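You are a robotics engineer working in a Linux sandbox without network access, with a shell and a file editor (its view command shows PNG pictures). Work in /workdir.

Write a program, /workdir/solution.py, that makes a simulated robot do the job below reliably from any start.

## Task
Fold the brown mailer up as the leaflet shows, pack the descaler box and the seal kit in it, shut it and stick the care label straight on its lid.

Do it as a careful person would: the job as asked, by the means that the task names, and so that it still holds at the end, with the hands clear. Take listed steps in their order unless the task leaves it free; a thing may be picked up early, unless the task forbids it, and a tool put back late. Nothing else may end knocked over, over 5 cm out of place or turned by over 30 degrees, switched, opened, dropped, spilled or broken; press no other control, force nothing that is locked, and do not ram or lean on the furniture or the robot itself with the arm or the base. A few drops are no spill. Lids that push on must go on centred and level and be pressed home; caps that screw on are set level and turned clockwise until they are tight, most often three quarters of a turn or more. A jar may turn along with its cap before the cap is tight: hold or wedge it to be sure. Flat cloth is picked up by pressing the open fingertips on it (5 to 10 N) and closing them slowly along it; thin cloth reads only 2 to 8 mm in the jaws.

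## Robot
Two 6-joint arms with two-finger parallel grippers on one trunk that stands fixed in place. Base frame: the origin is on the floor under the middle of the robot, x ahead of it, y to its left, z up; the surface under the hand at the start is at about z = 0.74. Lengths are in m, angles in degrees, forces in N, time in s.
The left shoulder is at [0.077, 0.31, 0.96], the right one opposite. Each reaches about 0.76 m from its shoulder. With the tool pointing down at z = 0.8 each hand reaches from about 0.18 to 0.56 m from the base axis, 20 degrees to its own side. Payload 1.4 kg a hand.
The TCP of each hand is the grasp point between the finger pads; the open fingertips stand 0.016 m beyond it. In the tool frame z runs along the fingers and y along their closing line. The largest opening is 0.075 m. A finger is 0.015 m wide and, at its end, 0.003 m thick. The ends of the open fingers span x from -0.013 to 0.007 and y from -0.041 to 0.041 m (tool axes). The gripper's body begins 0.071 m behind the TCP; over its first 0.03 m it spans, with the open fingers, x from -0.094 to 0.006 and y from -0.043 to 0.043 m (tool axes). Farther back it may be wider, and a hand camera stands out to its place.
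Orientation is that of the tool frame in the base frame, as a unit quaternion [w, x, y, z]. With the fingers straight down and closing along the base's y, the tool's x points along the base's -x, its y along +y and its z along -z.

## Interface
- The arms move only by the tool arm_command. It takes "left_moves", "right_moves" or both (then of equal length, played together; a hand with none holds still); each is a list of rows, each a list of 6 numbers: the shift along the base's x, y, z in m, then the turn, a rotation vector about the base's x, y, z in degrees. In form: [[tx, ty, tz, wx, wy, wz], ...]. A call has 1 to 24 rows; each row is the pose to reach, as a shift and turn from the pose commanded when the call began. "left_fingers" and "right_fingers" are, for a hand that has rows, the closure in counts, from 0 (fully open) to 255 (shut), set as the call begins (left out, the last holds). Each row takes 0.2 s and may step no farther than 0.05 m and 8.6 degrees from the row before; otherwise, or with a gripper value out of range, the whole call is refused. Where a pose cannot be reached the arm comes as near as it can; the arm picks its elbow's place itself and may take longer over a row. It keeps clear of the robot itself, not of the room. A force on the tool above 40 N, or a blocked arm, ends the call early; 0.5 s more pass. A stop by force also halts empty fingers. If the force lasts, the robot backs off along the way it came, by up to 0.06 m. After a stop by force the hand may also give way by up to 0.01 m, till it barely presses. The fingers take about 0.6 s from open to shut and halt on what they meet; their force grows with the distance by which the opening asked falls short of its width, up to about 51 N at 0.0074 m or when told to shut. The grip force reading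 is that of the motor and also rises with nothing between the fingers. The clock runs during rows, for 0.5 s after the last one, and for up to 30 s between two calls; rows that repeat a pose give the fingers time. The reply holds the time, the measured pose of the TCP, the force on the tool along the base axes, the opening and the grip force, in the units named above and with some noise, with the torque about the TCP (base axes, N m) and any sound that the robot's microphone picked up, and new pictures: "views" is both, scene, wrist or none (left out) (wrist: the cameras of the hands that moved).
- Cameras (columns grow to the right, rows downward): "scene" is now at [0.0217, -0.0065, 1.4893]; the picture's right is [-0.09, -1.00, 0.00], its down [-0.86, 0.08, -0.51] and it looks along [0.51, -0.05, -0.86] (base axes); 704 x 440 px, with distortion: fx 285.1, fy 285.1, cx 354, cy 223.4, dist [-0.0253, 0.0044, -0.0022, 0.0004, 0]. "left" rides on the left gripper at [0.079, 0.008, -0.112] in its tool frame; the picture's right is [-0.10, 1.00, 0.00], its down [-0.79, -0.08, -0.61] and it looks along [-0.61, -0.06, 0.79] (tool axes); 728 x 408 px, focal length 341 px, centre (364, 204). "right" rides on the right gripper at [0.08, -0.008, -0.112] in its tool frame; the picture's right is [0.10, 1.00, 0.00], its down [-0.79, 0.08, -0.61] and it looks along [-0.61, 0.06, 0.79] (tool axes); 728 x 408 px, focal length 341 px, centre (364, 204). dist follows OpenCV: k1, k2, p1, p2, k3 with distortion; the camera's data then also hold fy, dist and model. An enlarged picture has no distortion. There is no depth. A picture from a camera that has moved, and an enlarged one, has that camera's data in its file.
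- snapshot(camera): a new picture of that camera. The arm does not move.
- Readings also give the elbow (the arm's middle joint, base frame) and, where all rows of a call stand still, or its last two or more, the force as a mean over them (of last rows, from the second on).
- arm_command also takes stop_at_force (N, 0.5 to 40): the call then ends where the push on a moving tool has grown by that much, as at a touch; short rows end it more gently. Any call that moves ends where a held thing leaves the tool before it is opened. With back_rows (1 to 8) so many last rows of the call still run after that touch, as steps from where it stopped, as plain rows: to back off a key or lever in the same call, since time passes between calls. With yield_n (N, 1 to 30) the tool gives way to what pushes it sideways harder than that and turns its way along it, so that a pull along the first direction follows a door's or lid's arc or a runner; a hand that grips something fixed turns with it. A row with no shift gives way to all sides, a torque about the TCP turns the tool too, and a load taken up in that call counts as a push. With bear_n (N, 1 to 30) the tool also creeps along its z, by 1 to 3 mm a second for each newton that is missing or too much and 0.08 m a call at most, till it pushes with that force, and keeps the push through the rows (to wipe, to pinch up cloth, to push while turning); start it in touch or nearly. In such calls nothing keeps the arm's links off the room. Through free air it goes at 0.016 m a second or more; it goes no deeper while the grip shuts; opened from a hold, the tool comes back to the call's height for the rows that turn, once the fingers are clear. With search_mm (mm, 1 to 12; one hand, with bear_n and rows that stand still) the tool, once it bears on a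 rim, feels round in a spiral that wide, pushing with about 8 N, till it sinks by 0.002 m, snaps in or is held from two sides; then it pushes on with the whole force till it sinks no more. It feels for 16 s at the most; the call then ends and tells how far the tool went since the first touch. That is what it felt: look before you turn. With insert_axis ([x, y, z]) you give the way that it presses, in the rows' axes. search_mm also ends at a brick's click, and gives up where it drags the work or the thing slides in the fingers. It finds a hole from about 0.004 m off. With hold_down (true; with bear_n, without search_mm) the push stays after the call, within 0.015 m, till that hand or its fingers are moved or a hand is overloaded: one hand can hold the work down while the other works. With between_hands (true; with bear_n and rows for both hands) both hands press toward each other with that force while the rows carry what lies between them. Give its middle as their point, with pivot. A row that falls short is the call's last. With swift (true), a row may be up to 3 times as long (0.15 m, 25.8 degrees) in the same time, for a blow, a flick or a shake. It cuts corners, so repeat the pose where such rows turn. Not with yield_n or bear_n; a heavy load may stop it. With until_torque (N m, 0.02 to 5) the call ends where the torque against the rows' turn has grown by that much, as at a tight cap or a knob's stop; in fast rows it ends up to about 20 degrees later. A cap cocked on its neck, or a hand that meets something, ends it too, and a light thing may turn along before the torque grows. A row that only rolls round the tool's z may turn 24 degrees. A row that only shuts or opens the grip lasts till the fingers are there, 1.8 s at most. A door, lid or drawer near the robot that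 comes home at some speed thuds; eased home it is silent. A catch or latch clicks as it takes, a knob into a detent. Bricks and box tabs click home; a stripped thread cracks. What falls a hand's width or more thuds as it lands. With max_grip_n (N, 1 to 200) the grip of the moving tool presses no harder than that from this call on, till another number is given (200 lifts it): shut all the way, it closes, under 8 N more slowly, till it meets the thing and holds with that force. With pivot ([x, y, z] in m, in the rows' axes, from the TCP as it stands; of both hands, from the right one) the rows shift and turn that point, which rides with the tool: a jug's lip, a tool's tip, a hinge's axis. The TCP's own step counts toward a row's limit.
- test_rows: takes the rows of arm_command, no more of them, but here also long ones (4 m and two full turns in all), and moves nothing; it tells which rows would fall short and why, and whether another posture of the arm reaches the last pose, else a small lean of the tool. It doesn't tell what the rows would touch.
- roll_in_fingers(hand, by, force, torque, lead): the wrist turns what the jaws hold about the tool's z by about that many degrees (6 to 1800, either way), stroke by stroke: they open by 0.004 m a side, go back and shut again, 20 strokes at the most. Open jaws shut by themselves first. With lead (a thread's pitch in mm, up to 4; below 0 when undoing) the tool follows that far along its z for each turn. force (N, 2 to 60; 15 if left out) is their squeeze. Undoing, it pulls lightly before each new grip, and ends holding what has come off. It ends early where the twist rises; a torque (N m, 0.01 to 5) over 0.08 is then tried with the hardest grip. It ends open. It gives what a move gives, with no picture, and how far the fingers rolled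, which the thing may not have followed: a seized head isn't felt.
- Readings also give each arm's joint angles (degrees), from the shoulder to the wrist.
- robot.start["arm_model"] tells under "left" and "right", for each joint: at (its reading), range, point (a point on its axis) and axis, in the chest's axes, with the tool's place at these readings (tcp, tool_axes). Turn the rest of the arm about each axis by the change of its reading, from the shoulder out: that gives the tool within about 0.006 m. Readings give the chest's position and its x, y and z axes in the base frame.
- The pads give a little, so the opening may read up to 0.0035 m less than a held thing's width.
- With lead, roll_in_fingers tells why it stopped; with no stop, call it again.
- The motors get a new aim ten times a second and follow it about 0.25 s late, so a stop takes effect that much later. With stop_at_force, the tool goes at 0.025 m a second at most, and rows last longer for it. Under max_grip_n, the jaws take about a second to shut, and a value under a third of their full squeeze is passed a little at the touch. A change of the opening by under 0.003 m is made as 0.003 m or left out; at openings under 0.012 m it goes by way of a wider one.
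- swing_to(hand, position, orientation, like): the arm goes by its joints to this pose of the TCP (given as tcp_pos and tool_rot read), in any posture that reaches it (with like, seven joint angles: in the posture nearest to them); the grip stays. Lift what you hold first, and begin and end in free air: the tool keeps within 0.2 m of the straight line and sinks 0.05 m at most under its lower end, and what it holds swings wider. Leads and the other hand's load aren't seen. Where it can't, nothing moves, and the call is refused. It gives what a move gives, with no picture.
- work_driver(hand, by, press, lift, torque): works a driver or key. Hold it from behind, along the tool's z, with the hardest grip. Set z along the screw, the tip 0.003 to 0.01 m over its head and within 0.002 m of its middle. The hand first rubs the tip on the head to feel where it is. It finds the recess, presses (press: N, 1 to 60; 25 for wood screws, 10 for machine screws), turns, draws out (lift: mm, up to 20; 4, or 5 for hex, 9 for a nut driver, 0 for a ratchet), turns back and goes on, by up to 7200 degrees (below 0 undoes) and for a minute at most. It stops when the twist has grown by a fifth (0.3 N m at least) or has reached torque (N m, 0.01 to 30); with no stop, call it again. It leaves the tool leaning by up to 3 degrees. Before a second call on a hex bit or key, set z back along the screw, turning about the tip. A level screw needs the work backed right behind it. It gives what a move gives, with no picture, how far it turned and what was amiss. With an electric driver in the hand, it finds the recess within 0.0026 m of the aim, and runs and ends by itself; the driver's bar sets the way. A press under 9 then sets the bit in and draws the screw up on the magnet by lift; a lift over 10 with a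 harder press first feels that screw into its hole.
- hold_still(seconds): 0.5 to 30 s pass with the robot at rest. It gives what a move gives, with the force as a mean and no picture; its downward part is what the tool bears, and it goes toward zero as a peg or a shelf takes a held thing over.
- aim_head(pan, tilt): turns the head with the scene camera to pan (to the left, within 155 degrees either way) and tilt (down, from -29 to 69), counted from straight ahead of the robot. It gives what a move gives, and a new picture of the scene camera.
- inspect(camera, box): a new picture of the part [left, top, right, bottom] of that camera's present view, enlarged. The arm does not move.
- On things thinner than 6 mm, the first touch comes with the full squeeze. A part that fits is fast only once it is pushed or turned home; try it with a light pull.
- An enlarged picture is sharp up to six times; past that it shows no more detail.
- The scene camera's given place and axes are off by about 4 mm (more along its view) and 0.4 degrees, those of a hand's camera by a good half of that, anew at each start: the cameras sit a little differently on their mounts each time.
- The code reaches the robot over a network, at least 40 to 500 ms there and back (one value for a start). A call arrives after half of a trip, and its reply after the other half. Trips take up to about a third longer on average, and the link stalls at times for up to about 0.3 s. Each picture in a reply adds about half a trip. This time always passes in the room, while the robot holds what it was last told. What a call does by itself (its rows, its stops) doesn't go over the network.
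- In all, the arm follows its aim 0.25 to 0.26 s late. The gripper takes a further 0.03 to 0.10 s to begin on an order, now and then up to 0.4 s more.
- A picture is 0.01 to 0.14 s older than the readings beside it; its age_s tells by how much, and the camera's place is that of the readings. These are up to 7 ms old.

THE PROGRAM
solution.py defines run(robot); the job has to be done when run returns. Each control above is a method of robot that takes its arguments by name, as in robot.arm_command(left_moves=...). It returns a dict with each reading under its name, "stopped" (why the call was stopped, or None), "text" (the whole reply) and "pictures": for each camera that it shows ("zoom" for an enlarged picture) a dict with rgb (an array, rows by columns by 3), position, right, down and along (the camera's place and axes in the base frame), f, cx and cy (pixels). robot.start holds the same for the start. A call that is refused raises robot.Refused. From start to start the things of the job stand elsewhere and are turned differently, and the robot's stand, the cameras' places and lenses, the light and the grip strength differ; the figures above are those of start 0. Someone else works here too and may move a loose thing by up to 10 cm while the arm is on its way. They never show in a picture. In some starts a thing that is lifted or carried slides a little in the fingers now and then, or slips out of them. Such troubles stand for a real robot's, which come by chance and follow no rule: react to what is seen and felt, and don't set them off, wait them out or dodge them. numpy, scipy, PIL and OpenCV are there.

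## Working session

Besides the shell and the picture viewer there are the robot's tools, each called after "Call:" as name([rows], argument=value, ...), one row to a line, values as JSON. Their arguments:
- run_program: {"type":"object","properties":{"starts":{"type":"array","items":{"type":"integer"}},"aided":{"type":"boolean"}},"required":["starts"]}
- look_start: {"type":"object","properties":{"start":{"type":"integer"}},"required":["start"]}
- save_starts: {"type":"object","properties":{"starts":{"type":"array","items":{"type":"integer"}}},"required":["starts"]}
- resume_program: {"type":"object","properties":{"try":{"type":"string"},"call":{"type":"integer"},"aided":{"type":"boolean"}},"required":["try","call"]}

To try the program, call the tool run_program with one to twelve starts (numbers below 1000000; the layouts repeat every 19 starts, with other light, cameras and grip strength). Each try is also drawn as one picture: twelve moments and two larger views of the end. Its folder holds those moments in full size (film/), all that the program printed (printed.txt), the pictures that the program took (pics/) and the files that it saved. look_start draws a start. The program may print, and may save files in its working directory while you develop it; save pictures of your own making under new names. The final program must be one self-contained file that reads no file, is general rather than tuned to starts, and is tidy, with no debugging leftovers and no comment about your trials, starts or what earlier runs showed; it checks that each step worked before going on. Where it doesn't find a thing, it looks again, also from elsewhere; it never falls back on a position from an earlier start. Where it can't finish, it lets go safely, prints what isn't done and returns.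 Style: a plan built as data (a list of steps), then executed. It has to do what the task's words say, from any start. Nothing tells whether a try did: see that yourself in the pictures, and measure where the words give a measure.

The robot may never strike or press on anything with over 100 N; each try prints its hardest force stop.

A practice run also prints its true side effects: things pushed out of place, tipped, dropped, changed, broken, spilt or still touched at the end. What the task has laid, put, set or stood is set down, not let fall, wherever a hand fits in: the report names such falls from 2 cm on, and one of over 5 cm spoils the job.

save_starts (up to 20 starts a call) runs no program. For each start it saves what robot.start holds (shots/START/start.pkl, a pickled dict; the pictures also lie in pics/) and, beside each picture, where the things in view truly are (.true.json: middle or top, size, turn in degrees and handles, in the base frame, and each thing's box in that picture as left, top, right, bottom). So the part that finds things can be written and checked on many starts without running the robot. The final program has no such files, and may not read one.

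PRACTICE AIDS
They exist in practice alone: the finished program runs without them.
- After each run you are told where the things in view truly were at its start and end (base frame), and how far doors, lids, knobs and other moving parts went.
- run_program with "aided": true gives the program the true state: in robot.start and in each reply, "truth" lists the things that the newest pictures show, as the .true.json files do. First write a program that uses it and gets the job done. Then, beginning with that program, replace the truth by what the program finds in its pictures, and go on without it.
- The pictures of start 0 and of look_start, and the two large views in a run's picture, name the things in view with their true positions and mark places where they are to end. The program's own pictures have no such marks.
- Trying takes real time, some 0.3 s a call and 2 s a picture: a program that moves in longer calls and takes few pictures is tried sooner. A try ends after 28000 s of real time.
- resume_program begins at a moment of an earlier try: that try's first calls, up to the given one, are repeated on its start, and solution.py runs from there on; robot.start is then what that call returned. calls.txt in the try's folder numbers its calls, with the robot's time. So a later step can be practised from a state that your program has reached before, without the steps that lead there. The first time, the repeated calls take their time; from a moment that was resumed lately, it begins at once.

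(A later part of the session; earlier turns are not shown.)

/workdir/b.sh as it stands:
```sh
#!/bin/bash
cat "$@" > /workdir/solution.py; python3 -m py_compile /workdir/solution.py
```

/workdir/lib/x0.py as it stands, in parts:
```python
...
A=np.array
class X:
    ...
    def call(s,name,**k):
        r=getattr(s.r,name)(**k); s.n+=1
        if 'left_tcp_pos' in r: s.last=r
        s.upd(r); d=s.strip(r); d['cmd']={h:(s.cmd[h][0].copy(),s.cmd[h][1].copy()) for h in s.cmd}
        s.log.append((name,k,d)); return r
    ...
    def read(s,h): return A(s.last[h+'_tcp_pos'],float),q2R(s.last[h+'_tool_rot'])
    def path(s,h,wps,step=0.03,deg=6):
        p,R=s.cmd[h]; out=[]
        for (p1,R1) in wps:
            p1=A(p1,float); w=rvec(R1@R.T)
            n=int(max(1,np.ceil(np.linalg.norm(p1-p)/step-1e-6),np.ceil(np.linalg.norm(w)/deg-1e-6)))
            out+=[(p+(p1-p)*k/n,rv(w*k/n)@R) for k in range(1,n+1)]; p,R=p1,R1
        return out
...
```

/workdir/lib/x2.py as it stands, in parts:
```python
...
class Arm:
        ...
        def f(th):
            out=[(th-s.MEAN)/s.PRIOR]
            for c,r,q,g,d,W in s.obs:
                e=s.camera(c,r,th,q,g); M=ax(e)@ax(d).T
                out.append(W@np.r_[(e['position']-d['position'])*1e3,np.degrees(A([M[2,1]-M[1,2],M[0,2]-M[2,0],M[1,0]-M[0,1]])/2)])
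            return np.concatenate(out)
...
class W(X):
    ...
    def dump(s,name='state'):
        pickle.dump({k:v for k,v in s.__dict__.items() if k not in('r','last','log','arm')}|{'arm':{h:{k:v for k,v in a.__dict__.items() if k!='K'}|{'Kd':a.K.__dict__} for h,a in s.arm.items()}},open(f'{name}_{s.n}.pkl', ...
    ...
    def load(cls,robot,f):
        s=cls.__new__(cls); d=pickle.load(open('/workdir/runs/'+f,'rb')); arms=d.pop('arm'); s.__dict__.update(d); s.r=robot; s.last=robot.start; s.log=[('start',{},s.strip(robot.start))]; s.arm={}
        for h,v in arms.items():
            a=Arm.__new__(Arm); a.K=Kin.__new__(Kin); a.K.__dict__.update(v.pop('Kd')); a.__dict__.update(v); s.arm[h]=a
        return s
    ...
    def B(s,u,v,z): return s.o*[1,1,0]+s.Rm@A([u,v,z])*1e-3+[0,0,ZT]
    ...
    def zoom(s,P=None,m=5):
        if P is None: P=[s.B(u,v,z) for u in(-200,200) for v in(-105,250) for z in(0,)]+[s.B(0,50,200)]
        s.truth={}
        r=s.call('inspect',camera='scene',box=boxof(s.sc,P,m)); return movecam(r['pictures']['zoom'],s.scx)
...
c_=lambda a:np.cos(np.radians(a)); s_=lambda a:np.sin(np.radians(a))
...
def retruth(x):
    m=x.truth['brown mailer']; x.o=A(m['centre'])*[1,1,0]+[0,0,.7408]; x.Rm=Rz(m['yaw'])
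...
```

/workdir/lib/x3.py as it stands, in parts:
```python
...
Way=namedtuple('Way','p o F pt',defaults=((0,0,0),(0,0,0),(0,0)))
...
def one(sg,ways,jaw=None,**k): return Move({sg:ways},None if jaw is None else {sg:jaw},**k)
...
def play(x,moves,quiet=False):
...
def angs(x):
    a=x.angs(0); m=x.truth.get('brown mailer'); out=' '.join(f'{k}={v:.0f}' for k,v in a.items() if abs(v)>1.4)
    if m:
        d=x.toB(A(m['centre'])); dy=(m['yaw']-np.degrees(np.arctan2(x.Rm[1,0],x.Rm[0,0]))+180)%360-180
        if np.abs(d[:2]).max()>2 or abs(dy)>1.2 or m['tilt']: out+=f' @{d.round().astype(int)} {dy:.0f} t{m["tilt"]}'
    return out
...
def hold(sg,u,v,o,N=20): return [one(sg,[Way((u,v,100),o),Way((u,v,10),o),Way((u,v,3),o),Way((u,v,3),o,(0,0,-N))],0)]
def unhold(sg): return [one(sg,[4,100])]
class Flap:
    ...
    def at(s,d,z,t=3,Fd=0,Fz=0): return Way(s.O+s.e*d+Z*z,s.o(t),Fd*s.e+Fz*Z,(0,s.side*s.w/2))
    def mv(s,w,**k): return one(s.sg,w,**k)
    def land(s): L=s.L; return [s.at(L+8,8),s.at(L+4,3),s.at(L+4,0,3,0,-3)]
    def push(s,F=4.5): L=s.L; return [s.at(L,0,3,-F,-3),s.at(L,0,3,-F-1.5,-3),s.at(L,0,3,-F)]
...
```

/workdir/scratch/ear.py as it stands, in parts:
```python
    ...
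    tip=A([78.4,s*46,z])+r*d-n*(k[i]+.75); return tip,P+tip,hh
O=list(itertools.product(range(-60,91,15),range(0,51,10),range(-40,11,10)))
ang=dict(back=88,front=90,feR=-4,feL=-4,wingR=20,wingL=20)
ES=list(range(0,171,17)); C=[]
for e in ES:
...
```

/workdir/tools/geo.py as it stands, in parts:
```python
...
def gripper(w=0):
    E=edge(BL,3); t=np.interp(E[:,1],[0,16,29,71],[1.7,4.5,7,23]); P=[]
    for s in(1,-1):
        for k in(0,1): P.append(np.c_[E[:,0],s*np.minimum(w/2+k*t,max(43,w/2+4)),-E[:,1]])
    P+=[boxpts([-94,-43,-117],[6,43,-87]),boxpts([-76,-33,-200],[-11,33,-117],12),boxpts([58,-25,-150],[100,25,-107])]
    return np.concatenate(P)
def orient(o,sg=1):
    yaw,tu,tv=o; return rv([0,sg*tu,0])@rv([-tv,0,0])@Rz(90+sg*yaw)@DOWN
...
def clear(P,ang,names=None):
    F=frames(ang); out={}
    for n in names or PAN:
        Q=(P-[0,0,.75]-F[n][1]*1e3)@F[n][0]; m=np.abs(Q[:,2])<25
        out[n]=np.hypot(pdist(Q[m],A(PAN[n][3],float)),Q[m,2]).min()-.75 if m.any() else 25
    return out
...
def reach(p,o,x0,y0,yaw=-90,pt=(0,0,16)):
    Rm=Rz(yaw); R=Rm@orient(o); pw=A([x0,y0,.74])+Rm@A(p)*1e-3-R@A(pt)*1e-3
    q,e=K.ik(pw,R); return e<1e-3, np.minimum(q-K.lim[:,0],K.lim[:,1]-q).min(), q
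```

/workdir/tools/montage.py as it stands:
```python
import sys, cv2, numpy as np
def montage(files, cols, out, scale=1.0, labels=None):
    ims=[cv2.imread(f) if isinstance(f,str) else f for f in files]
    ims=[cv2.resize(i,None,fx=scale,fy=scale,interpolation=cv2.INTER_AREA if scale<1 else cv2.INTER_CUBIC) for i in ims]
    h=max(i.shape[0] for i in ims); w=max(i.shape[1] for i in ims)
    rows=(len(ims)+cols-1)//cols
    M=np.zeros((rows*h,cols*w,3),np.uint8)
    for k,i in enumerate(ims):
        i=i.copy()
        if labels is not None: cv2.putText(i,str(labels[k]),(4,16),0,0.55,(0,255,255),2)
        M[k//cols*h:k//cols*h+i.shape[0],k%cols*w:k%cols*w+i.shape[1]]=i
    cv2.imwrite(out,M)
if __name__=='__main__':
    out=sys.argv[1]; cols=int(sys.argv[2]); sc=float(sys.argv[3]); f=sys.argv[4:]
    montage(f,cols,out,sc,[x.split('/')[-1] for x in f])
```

```bash
cd /workdir; sed -i 's/^ES=list(range(0,171,17))/ES=[0,20,40,60,80,95,105,115,125,135,145,158,170]/; s/range(0,51,10),range(-40,11,10)/range(0,51,7),range(-35,11,7)/' scratch/ear.py; sed -i 's/^C=A(C);/C=A(C); C[-1,[o[0]<60 for o in O]]=1e4;/' scratch/ear.py; python3 scratch/ear.py .01 | sed 's/np.True_/T/g'
```

```text
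0 (15, 42, -21) [112.  60.   7.] 18 {'wingR': 14} [(T, 44), (T, 61)]
20 (15, 42, -28) [114.  45.   7.] 12 {} [(T, 32), (T, 51)]
40 (15, 42, -28) [109.  30.   7.] 8 {'wingR': 13} [(T, 29), (T, 47)]
60 (0, 35, -35) [101.  20.   7.] 9 {'wingR': 11} [(T, 20), (T, 42)]
80 (0, 42, -35) [90. 13.  7.] 7 {} [(T, 19), (T, 40)]
95 (0, 49, -35) [80. 12.  7.] 7 {'feR': 12} [(T, 19), (T, 31)]
105 (0, 49, -35) [73. 12.  7.] 7 {'wingR': 14, 'feR': 10} [(T, 19), (T, 32)]
115 (0, 49, -35) [66. 14.  7.] 10 {'wingR': 7, 'feR': 9} [(T, 19), (T, 33)]
125 (90, 42, -21) [63. 15.  7.] 22 {'wingR': 9, 'feR': 7} [(T, 24), (T, 51)]
135 (90, 14, -21) [60. 16.  7.] 18 {'front': 14, 'feR': 15} [(T, 38), (T, 74)]
145 (90, 7, -21) [54. 21.  7.] 13 {'front': 13} [(T, 45), (T, 66)]
158 (90, 0, -21) [49. 29.  7.] 10 {'lid': 11, 'front': 14} [(T, 52), (T, 54)]
170 (90, 0, -28) [45. 37.  7.] 10 {'lid': 15, 'back': 12, 'front': 6} [(T, 49), (T, 63)]
```

```bash
cd /workdir; cat > lib/x4.py <<'E'
class Flap(Flap):
    def lift(s,top=45,F=4.5):
        L=s.L; s.w=75
        return [s.mv([s.at(L+12,80),s.at(L+10,15)],jaw=75),s.mv(s.land(),step=5),
            s.mv(s.push(F)+[s.at(L,2.5,3,-F)]*2+[s.at(L+1,2.5),s.at(L+3,0,3,0,-3)],step=2),
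            s.mv(s.push(F)+[s.at(L*c_(a),L*s_(a),3,-F*c_(a),-F*s_(a)*.5) for a in(2,4,6,8,11,14,18,22,26,30,35,40,45) if a<=top],step=8,hold=2,tag='lift '+s.name),
            s.mv([s.at(L*c_(a)+k,L*s_(a),3,-F) for a,F,k in((36,2,0),(28,1,0),(22,0,0),(16,0,2),(14,0,10))],step=3),s.mv([80],tag='rel')]
    def bite(s,t=22):
        L=s.L; s.w=0
        return [s.mv([s.at(L+14,80,t)],jaw=0),s.mv([s.at(L+14,12,t)]),s.mv([s.at(L+8,3,t),s.at(L+4,1,t,0,-1),s.at(L-1,1,t,-2,-1)],step=4,tag='bite')]
    def arc(s,a,t=22,Fin=0,f=.7,ov=9):
        m=max(a,100-t); return s.at(s.L*c_(a)-ov*c_(m)+2.5*s_(m),max(1,.75+s.L*s_(a)-ov*s_(m)-2*c_(m)*(a>90)),t,-f*s_(a)-Fin*c_(a),f*c_(a)-Fin*s_(a))
def earway(s,e,o,r=34,z=None,f=.5):
    z=np.interp(e,[0,60,100,150],[7,11,10,5]) if z is None else z
    d=A([c_(e),-s*s_(e),0]); n=A([-s_(e),-s*c_(e),0])
    return Way(A([78.4,s*46,z])+r*d-n*(6*abs(c_(e))+1.7*abs(s_(e))+.75),o,f*n)
def frontear(sg):
    o=lambda e:(0,35,np.interp(e,[90,150],[0,6]))
    return [one(sg,[Way((112,-80,90),o(0)),Way((110,-76,8),o(0))],0),one(sg,[earway(-1,e,o(e)) for e in range(-10,151,10)],tag='fe150'),
        one(sg,[earway(-1,e,o(e),f=1) for e in(160,170,174)],hold=10,tag='fe174'),one(sg,[earway(-1,e,o(e),z=5,f=0) for e in range(160,89,-14)]+[Way((100,-15,8),o(0)),80],tag='rel')]
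def backear(sg):
    E=[0,34,51,68,85,102,119,136,160]; o=lambda e:(np.interp(e,E,[0,0,0,0,0,-8,-18,-28,-35]),np.interp(e,E,[40,40,42,45,48,50,50,50,48]),np.interp(e,E,[5,-5,-15,-25,-28,-30,-30,-30,-32]))
    return [one(sg,[Way((150,75,90),o(0)),Way((150,75,12),o(0)),Way((112,72,8),o(0))],0),one(sg,[earway(1,e,o(e)) for e in range(-10,91,10)],tag='be90'),one(sg,[earway(1,e,o(e)) for e in range(100,141,10)],tag='be140'),
        one(sg,[earway(1,e,o(e),f=1) for e in(150,160,166)],hold=20,tag='be166'),one(sg,[earway(1,e,o(e),z=5,f=0) for e in range(150,89,-15)]+[Way((100,8,8),o(90)),Way((130,0,80),o(90))],tag='rel')]
def lidway(w,rho,t=50,f=.5,u=58,lean=0):
    n=A([0,-s_(w),c_(w)]); return Way(A([u,46+rho*c_(w),.75+rho*s_(w)])-n*(6*s_(w)+2*abs(c_(w))+.75),(0,t,lean),f*n)
def backwall(sg,wing):
    M=wing.bite()+[wing.mv([wing.arc(a,t,2,.4) for a,t in((20,22),(28,25),(36,28),(44,31),(52,34),(60,37))],step=8,tag='w60')]
    M+=[one(sg,[Way((88,156,38),(0,42,-12)),Way((72,154,38),(0,48,-8)),lidway(22,110,lean=-5)],step=8,tag='under'),one(sg,[lidway(w,105) for w in(30,40,50,60,70)],step=12,tag='70'),
        one(sg,[lidway(w,r) for w,r in((80,95),(90,85),(100,72),(110,60),(120,50),(130,48))],step=10,tag='130'),
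        one(sg,[lidway(w,48,45,f) for w,f in((140,1),(150,2),(158,3),(165,4))],step=10,hold=20,tag='165'),one(sg,[lidway(165,48,45,4)],hold=10,tag='165'),
        one(sg,[lidway(w,48,50,0) for w in range(150,74,-10)],step=8),one(sg,[Way((150,75,70),(0,45,0))],tag='rel')]
    return M
def frontwall(f):
    return f.bite()+[f.mv([f.arc(a,22,2) for a in range(16,65,8)],step=8,tag='64'),f.mv([f.arc(a,22) for a in range(72,137,8)],step=8,tag='136'),
        f.mv([f.arc(a,22,0,k) for a,k in((144,1.5),(152,2.5),(160,3.5),(165,4))],step=8,hold=20,tag='165'),f.mv([f.arc(a,22,0,0) for a in range(150,69,-10)]+[90],step=8,tag='rel')]
E
cat > exp/e21.py <<'E'
STATE='021_start14/state_31.pkl'
def main(x):
    x.call('snapshot',camera='scene')
    side=Flap(1,'side',(141,-15),(1,0),58.6,0,.04); front=Flap(1,'front',(50,-46),(0,-1),57.8,90,.136); wing=Flap(1,'wing',(72.8,158),(1,0),49.7,0,.07,15)
    play(x,hold(-1,45,15,(0,35,0))+side.lift()+front.lift()+wing.lift()+unhold(-1)+hold(-1,126,0,(0,30,0))); x.call('snapshot',camera='scene'); retruth(x); x.dump('a'); print('a',x.n)
    play(x,backwall(1,wing)); x.zoom(); retruth(x); x.dump('b'); print('b',x.n)
    play(x,[one(1,[Way((170,-20,100),(0,30,0)),Way((100,-120,100),(90,0,-22))])]+frontwall(front)); x.zoom(); retruth(x); x.dump('c'); print('c',x.n)
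    play(x,[one(1,[Way((170,-60,100),(0,30,0))])]+backear(1)+frontear(1)); x.zoom(); retruth(x); print(angs(x))
E
./b.sh lib/x[0-4].py exp/e21.py
```

```text
(no output)
```

Call:
resume_program(try="021_start14", call=31, aided=true)

```text
start 14: the program crashed; ended at 190 s after 40 calls; force stops 1, the hardest at 40 N; side effects: none; picture: runs/037_start14/film.png
truly, at the start (base frame, m): brown mailer middle [0.319, -0.082, 0.741], turned -91.0 degrees; descaler box middle [0.352, 0.183, 0.757], turned -109.0 degrees; brown mailer inside top [0.323, -0.082, 0.742], turned -91.0 degrees; seal kit middle [0.433, 0.159, 0.757], turned -104.0 degrees; care label middle [0.389, -0.513, 0.815], turned -55.0 degrees; brown mailer right inner wall middle [0.316, -0.253, 0.741], turned to -0.0 degrees (shut 90.0, open 0.0); brown mailer right wall top middle [0.316, -0.223, 0.741], turned to -0.0 degrees (shut 90.0, open 0.0); brown mailer right outer wall middle [0.317, -0.192, 0.741], turned to -0.0 degrees (shut 90.0, open 0.0); brown mailer right front ear middle [0.244, -0.178, 0.741], turned to -0.0 degrees (shut 90.0, open 0.0); brown mailer right back ear middle [0.39, -0.181, 0.741], turned to 0.0 degrees (shut 90.0, open 0.0); trim ring middle [0.481, 0.39, 0.758], turned -90.0 degrees; trim ring middle [0.481, 0.32, 0.758], turned -90.0 degrees; brown mailer right lid wing middle [0.467, -0.178, 0.741], turned to 0.0 degrees (shut 90.0, open 0.0); brown mailer front wall middle [0.245, -0.08, 0.741], turned to 0.0 degrees (shut 90.0, open 0.0); brown mailer back wall middle [0.394, -0.083, 0.741], turned to -0.0 degrees (shut 90.0, open 0.0); panel dial middle [0.529, 0.39, 0.756], turned -90.0 degrees
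truly, at the end (base frame, m): brown mailer middle [0.379, -0.072, 0.741], turned -90.0 degrees; descaler box middle [0.36, 0.195, 0.757], turned -100.0 degrees; brown mailer inside top [0.383, -0.072, 0.742], turned -90.0 degrees; seal kit middle [0.442, 0.183, 0.757], turned -96.0 degrees; brown mailer left wall top middle [0.378, 0.069, 0.741], turned to 1.3 degrees (shut 90.0, open 0.0); brown mailer left outer wall middle [0.378, 0.038, 0.741], turned to -0.0 degrees (shut 90.0, open 0.0); brown mailer left inner wall middle [0.378, 0.1, 0.742], turned to 0.1 degrees (shut 90.0, open 0.0); brown mailer front wall middle [0.306, -0.073, 0.75], turned to 17.8 degrees (shut 90.0, open 0.0); brown mailer right front ear middle [0.308, -0.171, 0.749], turned to 0.0 degrees (shut 90.0, open 0.0); brown mailer left back ear middle [0.452, 0.026, 0.741], turned to 1.2 degrees (shut 90.0, open 0.0); brown mailer left front ear middle [0.307, 0.025, 0.75], turned to 1.4 degrees (shut 90.0, open 0.0); brown mailer right outer wall middle [0.38, -0.182, 0.741], turned to 0.0 degrees (shut 90.0, open 0.0); care set board middle [0.401, 0.19, 0.744], turned -98.0 degrees; brown mailer right wall top middle [0.38, -0.214, 0.741], turned to 4.4 degrees (shut 90.0, open 0.0); brown mailer back wall middle [0.454, -0.072, 0.741], turned to -0.0 degrees (shut 90.0, open 0.0); brown mailer left lid wing middle [0.528, 0.022, 0.742], turned to 1.2 degrees (shut 90.0, open 0.0)
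truly, parts that move: brown mailer right inner wall turns from 90 (shut) to 0 (open) degrees: -0 at the start, -0 to 26.8 on the way, 10 at the end; brown mailer right wall top turns from 90 (shut) to 0 (open) degrees: -0 at the start, -0 to 17.3 on the way, 4.4 at the end; brown mailer right outer wall turns from 90 (shut) to 0 (open) degrees: -0 at the start, -0 to 0.7 on the way, 0 at the end; brown mailer right front ear turns from 90 (shut) to 0 (open) degrees: -0 at the start, -0 to -0 on the way, 0 at the end; brown mailer right back ear turns from 90 (shut) to 0 (open) degrees: 0 at the start, 0 to 0 on the way, 0 at the end; brown mailer right lid wing turns from 90 (shut) to 0 (open) degrees: 0 at the start, 0 to 109 on the way, 54.4 at the end; brown mailer front wall turns from 90 (shut) to 0 (open) degrees: 0 at the start, 0 to 42.4 on the way, 17.8 at the end; brown mailer back wall turns from 90 (shut) to 0 (open) degrees: -0 at the start, -0 to 0.1 on the way, -0 at the end
#38 lift side r[182 -18  41]e[-1 -3  0] topR=17 inR=27
#40 rel r[171 -16  81]e[ 1 -1  1] topR=5 inR=10
#44 lift front r[ 53 -85  39]e[ 3  2 -2] front=42 topR=4 inR=10
#46 rel r[ 51 -75  81]e[1 0 1] front=18 topR=4 inR=10
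#50 lift wing r[107 156  33]e[-1 -2 -3] front=18 wingR=36 topR=4 inR=10
#52 rel r[ 94 156  80]e[ 1 -2  0] front=18 wingR=14 topR=4 inR=10
a 55
#58 bite r[119 155   4]e[-3 -3  3] front=18 wingR=14 topR=4 inR=10
#59 w60 r[ 99 154  31]e[ 3 -4 -5] front=18 wingR=51 topR=4 inR=10
#60 under r[ 60 150  39]e[2 0 1] front=18 wingR=109 topR=4 inR=10
#61 70 r[58 87 97]e[ 0 -2  0] front=18 wingR=54 topR=4 inR=10
#62 130 r[59 16 40]e[ 1 -4 -2] front=18 wingR=54 topR=4 inR=10
#63 165 r[64 -8  5]e[  6  -9 -13] front=18 wingR=54 topR=4 inR=10
#64 165 r[64 -8  5]e[  6  -9 -13] front=18 wingR=54 topR=4 inR=10
#66 rel r[152  73  69]e[ 2 -2 -1] front=18 wingR=54 topR=4 inR=10
b 67
  !! 71 stopped in row 7 (right hand): the force on the tool passed its limit at 40 N (the reading []
end call 71 real 81
Traceback (most recent call last):
  File "solution.py", line 312, in run
    try: main(x)
         ~~~~^^^
  File "solution.py", line 447, in main
    play(x,[one(1,[Way((170,-20,100),(0,30,0)),Way((100,-120,100),(90,0,-22))])]+frontwall(front)); x.zoom(); retruth(x); x.dump('c'); print('c',x.n)
    ~~~~^^^^^^^^^^^^^^^^^^^^^^^^^^^^^^^^^^^^^^^^^^^^^^^^^^^^^^^^^^^^^^^^^^^^^^^^^^^^^^^^^^^^^^^^^^
  File "solution.py", line 349, in play
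    x.go(left=C.get('left'),right=C.get('right'),lf=J.get(-1),rf=J.get(1),step=.049,deg=8.5,hold=m['hold'],**m['kw'])
    ~~~~^^^^^^^^^^^^^^^^^^^^^^^^^^^^^^^^^^^^^^^^^^^^^^^^^^^^^^^^^^^^^^^^^^^^^^^^^^^^^^^^^^^^^^^^^^^^^^^^^^^^^^^^^^^^^
  File "solution.py", line 58, in go
    if (r['stopped'] and not kw) or any('reach' in e or 'meet' in e for e in extra): raise RuntimeError('short')
                                                                                     ^^^^^^^^^^^^^^^^^^^^^^^^^^^
RuntimeError: short
```

```bash
cd /workdir; python3 - <<'E'
import pickle,numpy as np
L=pickle.load(open('runs/037_start14/log.pkl','rb'))
for n,k,d in L[-4:]:
    print(n,{a:(len(b) if isinstance(b,list) else b) for a,b in k.items()}); print(d['right_tcp_pos'],d['right_wrist_force'],d['right_joint angles'],d['cmd']['right'][0],d['stopped'])
print(np.round(L[-1][1]['right_moves'],4))
print(L[-1][2]['text'][:700])
E
python3 tools/montage.py scratch/a.png 2 1 runs/037_start14/film/11*.png runs/037_start14/film/10*.png
```

```text
arm_command {'right_moves': 22}
[0.246, -0.1653, 0.8543] [0.5, -1.2, 0.9] [53.8, -7.7, 0.0, 144.8, 28.1, 106.1, -35.4] [ 0.24673733 -0.16447688  0.85484009] None
arm_command {'right_moves': 3, 'right_fingers': 255}
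[0.2469, -0.1138, 0.8334] [-1.2, -4.2, -0.5] [60.2, 5.9, 0.0, 137.2, 24.3, 107.2, -29.0] [ 0.2484381  -0.11264371  0.8329315 ] None
arm_command {'right_moves': 3}
[0.2443, -0.1148, 0.7627] [-0.5, -1.5, 2.1] [60.6, 20.0, 0.0, 142.6, 5.0, 107.3, -28.6] [ 0.24577846 -0.1158355   0.76226487] None
arm_command {'right_moves': 7}
[0.2579, -0.1138, 0.7563] [-1.0, 0.1, 0.1] [58.5, 22.6, 0.0, 141.3, 2.8, 107.4, -31.2] [ 0.2693166  -0.11192183  0.75407005] stopped in row 7 (right hand): the force on the tool passed its limit at 40 N (the readings are from after the stop); the commanded pose is now the measured one
[[ 3.5000e-03  2.0000e-04 -2.7000e-03  5.1600e-02 -3.5000e-03  8.1300e-02]
 [ 6.0000e-03  1.5000e-03 -5.5000e-03  2.5250e-01 -1.1900e-02  1.0730e-01]
 [ 8.4000e-03  2.7000e-03 -8.3000e-03  4.4590e-01 -1.8300e-02  1.3410e-01]
 [ 9.4000e-03  2.5000e-03 -1.0200e-02  4.9070e-01  3.1810e-01  1.6490e-01]
 [ 1.0500e-02  2.1000e-03 -1.2000e-02  4.8230e-01  5.6740e-01  1.7200e-01]
 [ 1.7000e-02  3.0000e-03 -1.0100e-02  5.3890e-01 -4.2420e-01  9.5300e-02]
 [ 2.3500e-02  3.9000e-03 -8.2000e-03  5.9390e-01 -1.4161e+00  7.3000e-03]]
t: 190.2
left_tcp_pos: [0.3795, 0.0552, 0.7638]
left_tool_rot: [-0.003, 0.006, 0.957, -0.291]
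left_wrist_force: [-0.2, 0.2, -0.5]
left_torque: [-0.08, -0.01, -0.01]
left_grip_width: 0.0
left_grasp_force: 38.5
left_joint angles: [22.7, 43.1, 0.0, 105.9, 17.1, 58.9, 25.9]
left_elbow: [0.245, 0.222, 1.1528]
right_tcp_pos: [0.2579, -0.1138, 0.7563]
right_tool_rot: [0.146, -0.68, 0.708, -0.119]
right_wrist_force: [-1.0, 0.1, 0.1]
right_torque: [0.03, -0.07, 0.0]
right_grip_width: 0.0
right_grasp_force: 0.2
right_joint angles: [58.5, 22.6, 0.0, 141.3, 2.8, 107.4, -31.2]
right_elbow: [0.1231, -0.196, 1.204]
right joints allow a turn about the tool's z of: [20.0, -20.0]
chest position: [-0.0001, -0.
```

View /workdir/scratch/a.png

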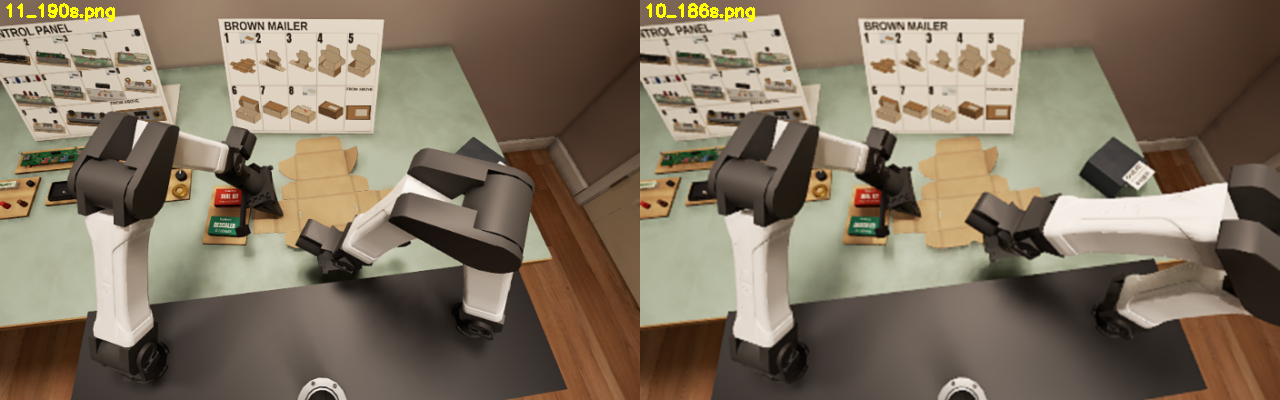

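```bash
cd /workdir; python3 - <<'E'
s=open('lib/x4.py').read()
s=s.replace("s.mv([s.at(L+8,3,t),s.at(L+4,1,t,0,-1),s.at(L-1,1,t,-2,-1)],step=4,tag='bite')","s.mv([s.at(L+8,4,t),s.at(L-2,4,t,-1)],step=4,tag='bite')")
a=s.index("    M=wing.bite()"); b=s.index("one(sg,[lidway(w,105)")
s=s[:a]+"""    W=lambda u,z,t,F=0:Way((u,156,z),(0,t,-8),(F,0,0))
    M=wing.bite()+[wing.mv([wing.arc(a,t,1,.4) for a,t in((20,26),(26,32),(32,38))],step=8,tag='w32')]
    M+=[one(sg,[W(96,4,46),W(86,3,52),W(77,3,54,-1)],step=5,tag='in'),one(sg,[W(75,8,54,-1.5),W(70,15,54,-1),W(62,24,52),lidway(18,110,lean=-5)],step=5,tag='under'),"""+s[b:]
open('lib/x4.py','w').write(s)
s=open('exp/e21.py').read()
s=s.replace("021_start14/state_31.pkl","037_start14/a_55.pkl")
L=s.split('\n'); L=[l for l in L if "dump('a')" not in l]
open('exp/e22.py','w').write('\n'.join(L))
E
./b.sh lib/x[0-4].py exp/e22.py; sed -n 53,57p runs/037_start14/calls.txt
```

```text
53 147.9 s arm_command
54 152.2 s arm_command
55 152.3 s snapshot
56 153.8 s arm_command
57 155.0 s arm_command
```

Call:
resume_program(try="037_start14", call=55, aided=true)

```text
start 14: the program ran to its end; ended at 242 s after 34 calls; force stops 0; side effects: cs box left side is still touched; picture: runs/038_start14/film.png
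truly, at the start (base frame, m): brown mailer middle [0.319, -0.082, 0.741], turned -91.0 degrees; descaler box middle [0.352, 0.183, 0.757], turned -109.0 degrees; brown mailer inside top [0.323, -0.082, 0.742], turned -91.0 degrees; seal kit middle [0.433, 0.159, 0.757], turned -104.0 degrees; care label middle [0.389, -0.513, 0.815], turned -55.0 degrees; brown mailer right inner wall middle [0.316, -0.253, 0.741], turned to -0.0 degrees (shut 90.0, open 0.0); brown mailer right wall top middle [0.316, -0.223, 0.741], turned to -0.0 degrees (shut 90.0, open 0.0); brown mailer right outer wall middle [0.317, -0.192, 0.741], turned to -0.0 degrees (shut 90.0, open 0.0); brown mailer right front ear middle [0.244, -0.178, 0.741], turned to -0.0 degrees (shut 90.0, open 0.0); brown mailer right back ear middle [0.39, -0.181, 0.741], turned to 0.0 degrees (shut 90.0, open 0.0); trim ring middle [0.481, 0.39, 0.758], turned -90.0 degrees; trim ring middle [0.481, 0.32, 0.758], turned -90.0 degrees; brown mailer right lid wing middle [0.467, -0.178, 0.741], turned to 0.0 degrees (shut 90.0, open 0.0); brown mailer front wall middle [0.245, -0.08, 0.741], turned to 0.0 degrees (shut 90.0, open 0.0); brown mailer back wall middle [0.394, -0.083, 0.741], turned to -0.0 degrees (shut 90.0, open 0.0); panel dial middle [0.529, 0.39, 0.756], turned -90.0 degrees
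truly, at the end (base frame, m): brown mailer middle [0.393, -0.069, 0.745], turned -84.0 degrees; descaler box middle [0.359, 0.197, 0.757], turned -100.0 degrees; brown mailer inside top [0.397, -0.068, 0.746], turned -84.0 degrees; seal kit middle [0.441, 0.185, 0.757], turned -96.0 degrees; care label middle [0.389, -0.513, 0.815], turned -55.0 degrees; brown mailer left wall top middle [0.378, 0.072, 0.741], turned to 1.6 degrees (shut 90.0, open 0.0); brown mailer left outer wall middle [0.382, 0.041, 0.741], turned to 2.8 degrees (shut 90.0, open 0.0); brown mailer left inner wall middle [0.375, 0.102, 0.742], turned to 0.2 degrees (shut 90.0, open 0.0); brown mailer right front ear middle [0.356, -0.169, 0.777], turned to 1.6 degrees (shut 90.0, open 0.0); brown mailer left front ear middle [0.332, 0.025, 0.767], turned to -10.8 degrees (shut 90.0, open 0.0); brown mailer left back ear middle [0.456, 0.037, 0.742], turned to 4.9 degrees (shut 90.0, open 0.0); brown mailer right outer wall middle [0.404, -0.178, 0.75], turned to -1.6 degrees (shut 90.0, open 0.0); brown mailer right wall top middle [0.407, -0.209, 0.751], turned to 4.5 degrees (shut 90.0, open 0.0); brown mailer right inner wall middle [0.41, -0.239, 0.758], turned to 7.9 degrees (shut 90.0, open 0.0); brown mailer front wall middle [0.346, -0.072, 0.774], turned to 87.7 degrees (shut 90.0, open 0.0); care set board middle [0.4, 0.192, 0.744], turned -98.0 degrees
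truly, parts that move: brown mailer right inner wall turns from 90 (shut) to 0 (open) degrees: -0 at the start, -0 to 26.8 on the way, 7.9 at the end; brown mailer right wall top turns from 90 (shut) to 0 (open) degrees: -0 at the start, -0 to 17.3 on the way, 4.5 at the end; brown mailer right outer wall turns from 90 (shut) to 0 (open) degrees: -0 at the start, -7.3 to 0.7 on the way, -1.6 at the end; brown mailer right front ear turns from 90 (shut) to 0 (open) degrees: -0 at the start, -27.5 to 10.4 on the way, 1.6 at the end; brown mailer right back ear turns from 90 (shut) to 0 (open) degrees: 0 at the start, -0.1 to 0.3 on the way, 0 at the end; brown mailer right lid wing turns from 90 (shut) to 0 (open) degrees: 0 at the start, 0 to 48.3 on the way, 22.3 at the end; brown mailer front wall turns from 90 (shut) to 0 (open) degrees: 0 at the start, 0 to 153.6 on the way, 87.7 at the end; brown mailer back wall turns from 90 (shut) to 0 (open) degrees: -0 at the start, -0 to 1.7 on the way, 0 at the end
#59 bite r[119 155   4]e[-1 -3  0] front=18 wingR=14 topR=4 inR=10
#60 w32 r[113 155  19]e[ 0 -3  0] front=18 wingR=28 topR=4 inR=10 @[0 0 2] 0 t1
#61 in r[ 79 156   4]e[2 0 1] front=18 wingR=41 topR=4 inR=10 beL=2 outL=2 @[0 0 4] 0 t2
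#62 under r[ 70 155  29]e[12  3 -2] front=18 back=2 wingR=48 topR=4 inR=10 feL=7 beL=8 outL=8 @[-1  1 13] 1 t9
#63 70 r[59 86 95]e[ 1 -3 -2] front=18 wingR=22 topR=4 inR=10 feL=5 beL=5
#64 130 r[59 17 39]e[ 1 -3 -3] front=18 wingR=22 topR=3 inR=9 feL=5 beL=5
#65 165 r[65 -7  5]e[  7  -8 -13] front=14 wingR=22 topR=3 inR=9 feL=5 beL=5
#66 165 r[65 -7  5]e[  7  -8 -13] front=14 wingR=22 topR=3 inR=9 feL=5 beL=5
#68 rel r[150  73  70]e[ 0 -2  0] front=14 wingR=22 topR=3 inR=9 feL=5 beL=5
b 69
#73 bite r[  48 -101    5]e[-2  1  1] front=14 wingR=22 topR=3 inR=9 feL=5 beL=5
#74 64 r[ 49 -79  39]e[-1 -7 -5] front=52 wingR=22 topR=3 inR=9 feL=5 beL=5 @[0 1 2] 0 t1
#75 136 r[ 52 -17  35]e[ 2 -5 -2] front=130 wingR=22 topR=3 inR=9 beL=5 topL=2
#76 165 r[52 -6 20]e[ 2 -7  5] front=154 feR=-28 wingR=22 topR=3 inR=9 feL=-28 beL=5 topL=2
#77 rel r[ 50 -67  90]e[ 0 -1  0] front=88 feR=-11 wingR=22 topR=3 inR=9 feL=-11 beL=5 topL=2
c 78
#81 be90 r[79 10 11]e[-2 -2  1] front=88 feR=-11 wingR=22 topR=3 inR=9 feL=-11 beL=5 topL=2
#82 be140 r[56 21  7]e[0 2 1] front=88 feR=-11 wingR=22 topR=3 inR=9 feL=-11 beL=5 topL=2
#83 be166 r[49 36  7]e[2 5 2] front=88 feR=-11 wingR=22 topR=2 inR=9 feL=-11 beL=5 topL=2
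#84 rel r[130   0  80]e[0 0 0] front=88 feR=-11 wingR=22 topR=2 inR=8 feL=-11 beL=5 topL=2
#86 fe150 r[ 75 -41  14]e[ 22 -18   9] front=133 feR=10 wingR=22 outR=-7 topR=6 inR=8 feL=-11 beL=5 outL=2 topL=2 @[-3 11  4] 5 t2
#87 fe174 r[ 72 -42  11]e[27 -6  6] front=134 feR=9 wingR=22 outR=-7 topR=6 inR=8 feL=-11 beL=5 outL=2 topL=2 @[-3 11  3] 5 t2
#88 rel r[ 99 -17  83]e[-1 -2  3] front=88 feR=2 wingR=22 outR=-2 topR=4 inR=8 feL=-11 beL=5 outL=3 topL=2 @[-3 12  5] 5 t3
front=88 feR=2 outR=-2 topR=4 inR=8 feL=-11 beL=5 outL=3 topL=2 @[0 0 5] 0 t3
end call 89 real 69
```

```bash
cd /workdir
cat > scratch/ear2.py <<'E'
exec(open('/workdir/tools/geo.py').read())
SM=float(sys.argv[1]); G=gripper(0); import itertools
def place(e,o,s=-1,r=36,z=7):
    d=A([c_(e),-s*s_(e),0]); n=A([-s_(e),-s*c_(e),0]); P=G@orient(o).T
    a=P@d+r; h=P[:,2]+z; m=(a>-2)&(a<41.4)&(h<56.5-np.clip(a-17,0,99)*.6); k=(P@n)[m]; i=k.argmax(); hh=h[m][k>k[i]-1].max()
    tip=A([78.4,s*46,z])+r*d-n*(k[i]+.75); return tip,P+tip,hh
O=list(itertools.product(range(-60,151,15),range(-7,51,7),range(-28,22,7)))
ang=dict(back=88,front=88,beR=95,beL=0,wingR=20,wingL=0); far=np.linalg.norm(G,axis=1)>22
ES=[-10,10,30,50,70,90,110,130,150,170]; C=[]
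for e in ES:
    c=[]
    for o in O:
        tip,P,hh=place(e,o)
        if hh>24 or P[far,2].min()<6: c.append(1e3); continue
        cl=min(clear(P[far],ang,['lid','wingR','back','front','beR']).values())
        c.append(max(0,8-cl)**2+hh*(1.5 if e<60 else .5)+max(0,P[P[:,2]<85,0].max()-225)*.5+max(0,-P[P[:,2]<125,1].min()-180))
    C.append(c)
C=A(C); RR=[orient(o) for o in O]; T=np.einsum('aij,bij->ab',A(RR),A(RR)); D=np.degrees(np.arccos(np.clip((T-1)/2,-1,1)))
V=C[0]; B=[]
for c in C[1:]:
    M=V[:,None]+D**2*SM; B.append(M.argmin(0)); V=M.min(0)+c
i=V.argmin(); path=[i]
for b in B[::-1]: i=b[i]; path.append(i)
for e,i in zip(ES,path[::-1]):
    tip,P,hh=place(e,O[i]); cl=clear(P[far],ang,['lid','wingR','back','front','beR'])
    print(e,O[i],tip.round(),round(hh),{k:round(v) for k,v in cl.items() if v<15},round(P[P[:,2]<85,0].max()),round(P[P[:,2]<125,1].min()),[(int(reach(tip,O[i],x,y)[0]),round(reach(tip,O[i],x,y)[1])) for x,y in((.35,-.07),(.4,.07))])
E
python3 scratch/ear2.py .015
```

```text
-10 (-60, 7, -7) [113. -59.   7.] 9 {} 225 -144 [(1, 29), (1, 22)]
10 (-60, 7, -14) [115. -44.   7.] 8 {} 227 -144 [(1, 25), (1, 22)]
30 (-45, 7, -21) [111. -31.   7.] 8 {} 202 -167 [(1, 24), (1, 36)]
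50 (-45, 7, -28) [104. -21.   7.] 9 {} 200 -169 [(1, 20), (1, 35)]
70 (-45, 14, -28) [ 96. -14.   7.] 9 {} 214 -163 [(1, 19), (1, 34)]
90 (-45, 21, -28) [ 86. -10.   7.] 10 {} 219 -158 [(1, 19), (1, 33)]
110 (-45, 28, -21) [ 73. -10.   7.] 11 {'wingR': 14} 216 -143 [(1, 25), (1, 33)]
130 (-45, 35, -14) [ 61. -14.   7.] 11 {'wingR': 10, 'front': 12, 'beR': 7} 211 -130 [(1, 31), (1, 33)]
150 (-45, 42, -7) [ 51. -21.   7.] 12 {'wingR': 11, 'front': 7, 'beR': 7} 220 -124 [(1, 37), (1, 34)]
170 (-45, 28, 7) [ 44. -33.   7.] 16 {'lid': 12, 'wingR': 1, 'front': 4, 'beR': 1} 182 -88 [(1, 52), (1, 42)]
```

```bash
cd /workdir; python3 - <<'E'
s=open('lib/x4.py').read()
a=s.index("def frontear"); b=s.index("def backear")
s=s[:a]+'''def frontear(sg):
    E=[-10,10,30,50,90,130,150,170]; o=lambda e:(np.interp(e,E,[-55,-55,-48,-45,-45,-45,-42,-35]),np.interp(e,E,[7,7,7,9,21,35,40,35]),np.interp(e,E,[-10,-14,-20,-25,-26,-14,-6,4]))
    W=lambda e,**k:earway(-1,e,o(e),36,**k)
    return [one(sg,[Way((125,-80,90),o(0)),Way((113,-76,8),o(-10))],0),one(sg,[W(e) for e in range(-20,41,10)],tag='fe40'),one(sg,[W(e) for e in range(50,151,10)],tag='fe150'),
        one(sg,[W(e,f=1) for e in(160,170)],hold=15,tag='fe170'),one(sg,[W(e,z=5,f=0) for e in range(160,89,-14)]+[Way((100,-15,8),o(90)),80],tag='rel')]
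'''+s[b:]
s=s.replace("one(sg,[lidway(w,105) for w in(30,40,50,60,70)],step=12,tag='70'),","one(sg,[lidway(w,105) for w in(30,40,50,60,70,80,85)],step=12,tag='85'),one(sg,[lidway(w,105,f=0) for w in(75,65,55)],step=12,tag='55')]+unhold(-sg)+hold(-sg,126,0,(0,30,0))+[")
s=s.replace("one(sg,[lidway(w,r) for w,r in((80,95)","one(sg,[lidway(w,r) for w,r in((60,105),(70,102),(80,95)")
open('lib/x4.py','w').write(s)
s=open('exp/e22.py').read()
s=s.replace("play(x,backwall(1,wing))","play(x,unhold(-1)+hold(-1,55,-15,(0,40,-25))+backwall(1,wing))")
open('exp/e22.py','w').write(s)
E
./b.sh lib/x[0-4].py exp/e22.py
```

```text
(no output)
```

Call:
resume_program(try="037_start14", call=55, aided=true)

```text
start 14: the program crashed; ended at 208 s after 22 calls; force stops 0; side effects: cs box left side is still touched; picture: runs/039_start14/film.png
truly, at the start (base frame, m): brown mailer middle [0.319, -0.082, 0.741], turned -91.0 degrees; descaler box middle [0.352, 0.183, 0.757], turned -109.0 degrees; brown mailer inside top [0.323, -0.082, 0.742], turned -91.0 degrees; seal kit middle [0.433, 0.159, 0.757], turned -104.0 degrees; care label middle [0.389, -0.513, 0.815], turned -55.0 degrees; brown mailer right inner wall middle [0.316, -0.253, 0.741], turned to -0.0 degrees (shut 90.0, open 0.0); brown mailer right wall top middle [0.316, -0.223, 0.741], turned to -0.0 degrees (shut 90.0, open 0.0); brown mailer right outer wall middle [0.317, -0.192, 0.741], turned to -0.0 degrees (shut 90.0, open 0.0); brown mailer right front ear middle [0.244, -0.178, 0.741], turned to -0.0 degrees (shut 90.0, open 0.0); brown mailer right back ear middle [0.39, -0.181, 0.741], turned to 0.0 degrees (shut 90.0, open 0.0); trim ring middle [0.481, 0.39, 0.758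], turned -90.0 degrees; trim ring middle [0.481, 0.32, 0.758], turned -90.0 degrees; brown mailer right lid wing middle [0.467, -0.178, 0.741], turned to 0.0 degrees (shut 90.0, open 0.0); brown mailer front wall middle [0.245, -0.08, 0.741], turned to 0.0 degrees (shut 90.0, open 0.0); brown mailer back wall middle [0.394, -0.083, 0.741], turned to -0.0 degrees (shut 90.0, open 0.0); panel dial middle [0.529, 0.39, 0.756], turned -90.0 degrees
truly, at the end (base frame, m): brown mailer middle [0.345, -0.062, 0.741], turned -95.0 degrees; descaler box middle [0.36, 0.196, 0.757], turned -100.0 degrees; brown mailer inside top [0.349, -0.062, 0.742], turned -95.0 degrees; seal kit middle [0.442, 0.183, 0.757], turned -96.0 degrees; care label middle [0.389, -0.513, 0.815], turned -55.0 degrees; brown mailer left wall top middle [0.359, 0.079, 0.741], turned to 1.4 degrees (shut 90.0, open 0.0); brown mailer left outer wall middle [0.356, 0.048, 0.741], turned to 0.1 degrees (shut 90.0, open 0.0); brown mailer left inner wall middle [0.362, 0.109, 0.742], turned to -0.0 degrees (shut 90.0, open 0.0); brown mailer left back ear middle [0.419, 0.03, 0.76], turned to 1.3 degrees (shut 90.0, open 0.0); brown mailer front wall middle [0.272, -0.055, 0.75], turned to 17.8 degrees (shut 90.0, open 0.0); brown mailer left front ear middle [0.283, 0.043, 0.75], turned to 1.4 degrees (shut 90.0, open 0.0); brown mailer right front ear middle [0.264, -0.153, 0.75], turned to 0.0 degrees (shut 90.0, open 0.0); brown mailer left lid wing middle [0.473, 0.02, 0.814], turned to 0.1 degrees (shut 90.0, open 0.0); care set board middle [0.401, 0.19, 0.744], turned -98.0 degrees; brown mailer back wall middle [0.412, -0.068, 0.762], turned to 44.6 degrees (shut 90.0, open 0.0); brown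 mailer right outer wall middle [0.335, -0.171, 0.741], turned to -0.5 degrees (shut 90.0, open 0.0)
truly, parts that move: brown mailer right inner wall turns from 90 (shut) to 0 (open) degrees: -0 at the start, -0 to 9.7 on the way, 9.7 at the end; brown mailer right wall top turns from 90 (shut) to 0 (open) degrees: -0 at the start, -0 to 4.4 on the way, 4.1 at the end; brown mailer right outer wall turns from 90 (shut) to 0 (open) degrees: -0 at the start, -0.5 to -0 on the way, -0.5 at the end; brown mailer right front ear turns from 90 (shut) to 0 (open) degrees: -0 at the start, -0 to -0 on the way, 0 at the end; brown mailer right back ear turns from 90 (shut) to 0 (open) degrees: 0 at the start, 0 to 1.6 on the way, 1.4 at the end; brown mailer right lid wing turns from 90 (shut) to 0 (open) degrees: 0 at the start, 0 to 56.7 on the way, 26.7 at the end; brown mailer front wall turns from 90 (shut) to 0 (open) degrees: 0 at the start, 0 to 17.8 on the way, 17.8 at the end; brown mailer back wall turns from 90 (shut) to 0 (open) degrees: -0 at the start, -0 to 90.5 on the way, 44.6 at the end
#61 bite r[119 156   5]e[-1 -2  1] front=18 wingR=14 topR=4 inR=10
#62 w32 r[114 156  18]e[ 1 -2 -1] front=18 wingR=30 topR=4 inR=10
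#63 in r[ 78 156   4]e[1 0 1] front=18 wingR=44 topR=4 inR=10 @[-1  2  1] 2 t0
#64 under r[ 66 153  24]e[ 8  1 -6] front=18 back=10 lid=2 wingR=57 topR=4 inR=10 @[-2  5  1] 4 t0
#65 85 r[66 67 98]e[ 8  5 -7] front=18 back=86 lid=6 wingR=27 topR=4 inR=10 @[-2  5  1] 4 t0
#66 55 r[ 63 112  80]e[ 5  0 -2] front=18 back=60 lid=4 wingR=34 topR=4 inR=10 @[-2  6  1] 4 t0
#69 130 r[59 26 44]e[1 6 2] front=18 back=82 wingR=26 topR=4 inR=10 @[ -9 -30   1] -4 t0
#70 165 r[63 13 13]e[ 5 12 -4] front=18 back=90 beR=2 wingR=26 topR=4 inR=10 @[-10 -33   1] -5 t0
#71 165 r[63 13 13]e[ 5 12 -4] front=18 back=90 beR=2 wingR=26 topR=4 inR=10 @[-10 -33   1] -5 t0
#73 rel r[150  74  70]e[ 0 -1  0] front=18 back=45 wingR=27 topR=4 inR=10 @[-10 -34   1] -5 t0
b 74
  !! 77  ["right hand out of reach, approached as far as the arm can: row 1 (row 1: the arm would meet the robot's body; short by 0.006 m and 0.0 degrees)"]
end call 77 real 28
Traceback (most recent call last):
  File "solution.py", line 312, in run
    try: main(x)
         ~~~~^^^
  File "solution.py", line 448, in main
    play(x,[one(1,[Way((170,-20,100),(0,30,0)),Way((100,-120,100),(90,0,-22))])]+frontwall(front)); x.zoom(); retruth(x); x.dump('c'); print('c',x.n)
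    ~~~~^^^^^^^^^^^^^^^^^^^^^^^^^^^^^^^^^^^^^^^^^^^^^^^^^^^^^^^^^^^^^^^^^^^^^^^^^^^^^^^^^^^^^^^^^^
  File "solution.py", line 349, in play
    x.go(left=C.get('left'),right=C.get('right'),lf=J.get(-1),rf=J.get(1),step=.049,deg=8.5,hold=m['hold'],**m['kw'])
    ~~~~^^^^^^^^^^^^^^^^^^^^^^^^^^^^^^^^^^^^^^^^^^^^^^^^^^^^^^^^^^^^^^^^^^^^^^^^^^^^^^^^^^^^^^^^^^^^^^^^^^^^^^^^^^^^^
  File "solution.py", line 58, in go
    if (r['stopped'] and not kw) or any('reach' in e or 'meet' in e for e in extra): raise RuntimeError('short')
                                                                                     ^^^^^^^^^^^^^^^^^^^^^^^^^^^
RuntimeError: short
```

```bash
cd /workdir; cat > tools/tl.py <<'E'
import pickle,sys,glob,numpy as np
R=sorted(glob.glob('/workdir/runs/*'))[-1] if len(sys.argv)<2 or sys.argv[1]=='-' else glob.glob(f'/workdir/runs/{sys.argv[1]}*')[0]
L=pickle.load(open(R+'/log.pkl','rb')); a,b=(int(sys.argv[2]),int(sys.argv[3])) if len(sys.argv)>3 else (0,999)
for i,(n,k,d) in enumerate(L):
    if not a<=i<=b or 'left_tcp_pos' not in d: continue
    m=[t for t in d.get('truth') or [] if t['name']=='brown mailer']
    print(i,d['t'],''.join(h[0]+str(len(k[h+'_moves'])) for h in('left','right') if h+'_moves' in k),*[f"{h[0]}{np.round(np.array(d[h+'_tcp_pos'])*1e3).astype(int)}F{np.round(d[h+'_wrist_force']).astype(int)}" for h in('left','right')],m and (m[0]['centre'],m[0]['yaw'],m[0]['tilt']))
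E
python3 tools/tl.py 039 1 17; python3 tools/montage.py scratch/a.png 2 1 runs/039_start14/film/0[5678]*.png
```

```text
2 155.6 l12 l[379  61 858]F[ 3 -1 -3] r[ 528 -168  836]F[ 2  0 -1] ([0.379, -0.072, 0.741], -90.0, 0)
3 159.9 l18 l[353 -11 757]F[-3  4 18] r[ 529 -168  836]F[ 1  0 -1] ([0.379, -0.072, 0.741], -90.0, 0)
4 161.4 r4 l[354 -10 757]F[-2  3 19] r[ 533 -215  836]F[-1  1  2] ([0.379, -0.072, 0.741], -90.0, 0)
5 162.6 r3 l[354 -10 757]F[-2  3 18] r[ 532 -216  768]F[ 0 -1  1] ([0.379, -0.072, 0.741], -90.0, 0)
6 164.4 r6 l[354 -10 757]F[-2  2 18] r[ 531 -197  761]F[ 0 -1  1] ([0.379, -0.072, 0.741], -90.0, 0)
7 165.7 r3 l[354 -10 757]F[-2  4 19] r[ 530 -197  773]F[ 6 -2 -2] ([0.379, -0.072, 0.741], -90.0, 0)
8 168.4 r10 l[354 -10 757]F[-2  3 19] r[ 531 -166  756]F[ 2 -2  1] ([0.381, -0.071, 0.741], -88.0, 0)
9 170.9 r9 l[355 -10 757]F[-2  2 18] r[ 529 -151  778]F[-7 -1  0] ([0.384, -0.07, 0.741], -86.0, 0)
10 174.1 r13 l[355 -10 757]F[-2  3 19] r[ 445 -151  851]F[ 6 -4 -1] ([0.384, -0.07, 0.741], -86.0, 0)
11 176.0 r6 l[355 -10 757]F[-3  2 18] r[ 490 -148  833]F[-7  0  1] ([0.385, -0.07, 0.741], -86.0, 0)
12 179.1 l12 l[358 -11 858]F[ 0 -1 -2] r[ 491 -148  834]F[-1  0  0] ([0.349, -0.063, 0.741], -94.0, 0)
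13 183.4 l18 l[379  63 756]F[ 2  0 21] r[ 491 -148  834]F[-1 -1  0] ([0.349, -0.063, 0.741], -94.0, 0)
14 186.8 r14 l[378  62 756]F[ 0  0 20] r[ 404 -144  796]F[ 3 -1  0] ([0.349, -0.063, 0.741], -94.0, 0)
15 192.3 r24 l[378  62 756]F[ 0 -1 19] r[ 391 -146  767]F[ 3 -1  3] ([0.346, -0.062, 0.741], -95.0, 0)
16 195.1 r11 l[378  62 756]F[ 1  0 20] r[ 390 -146  767]F[ 3 -1  3] ([0.346, -0.062, 0.741], -95.0, 0)
17 198.9 r16 l[378  62 756]F[ 0  0 19] r[ 439 -145  797]F[-1  1  1] ([0.345, -0.062, 0.745], -95.0, 3)
```

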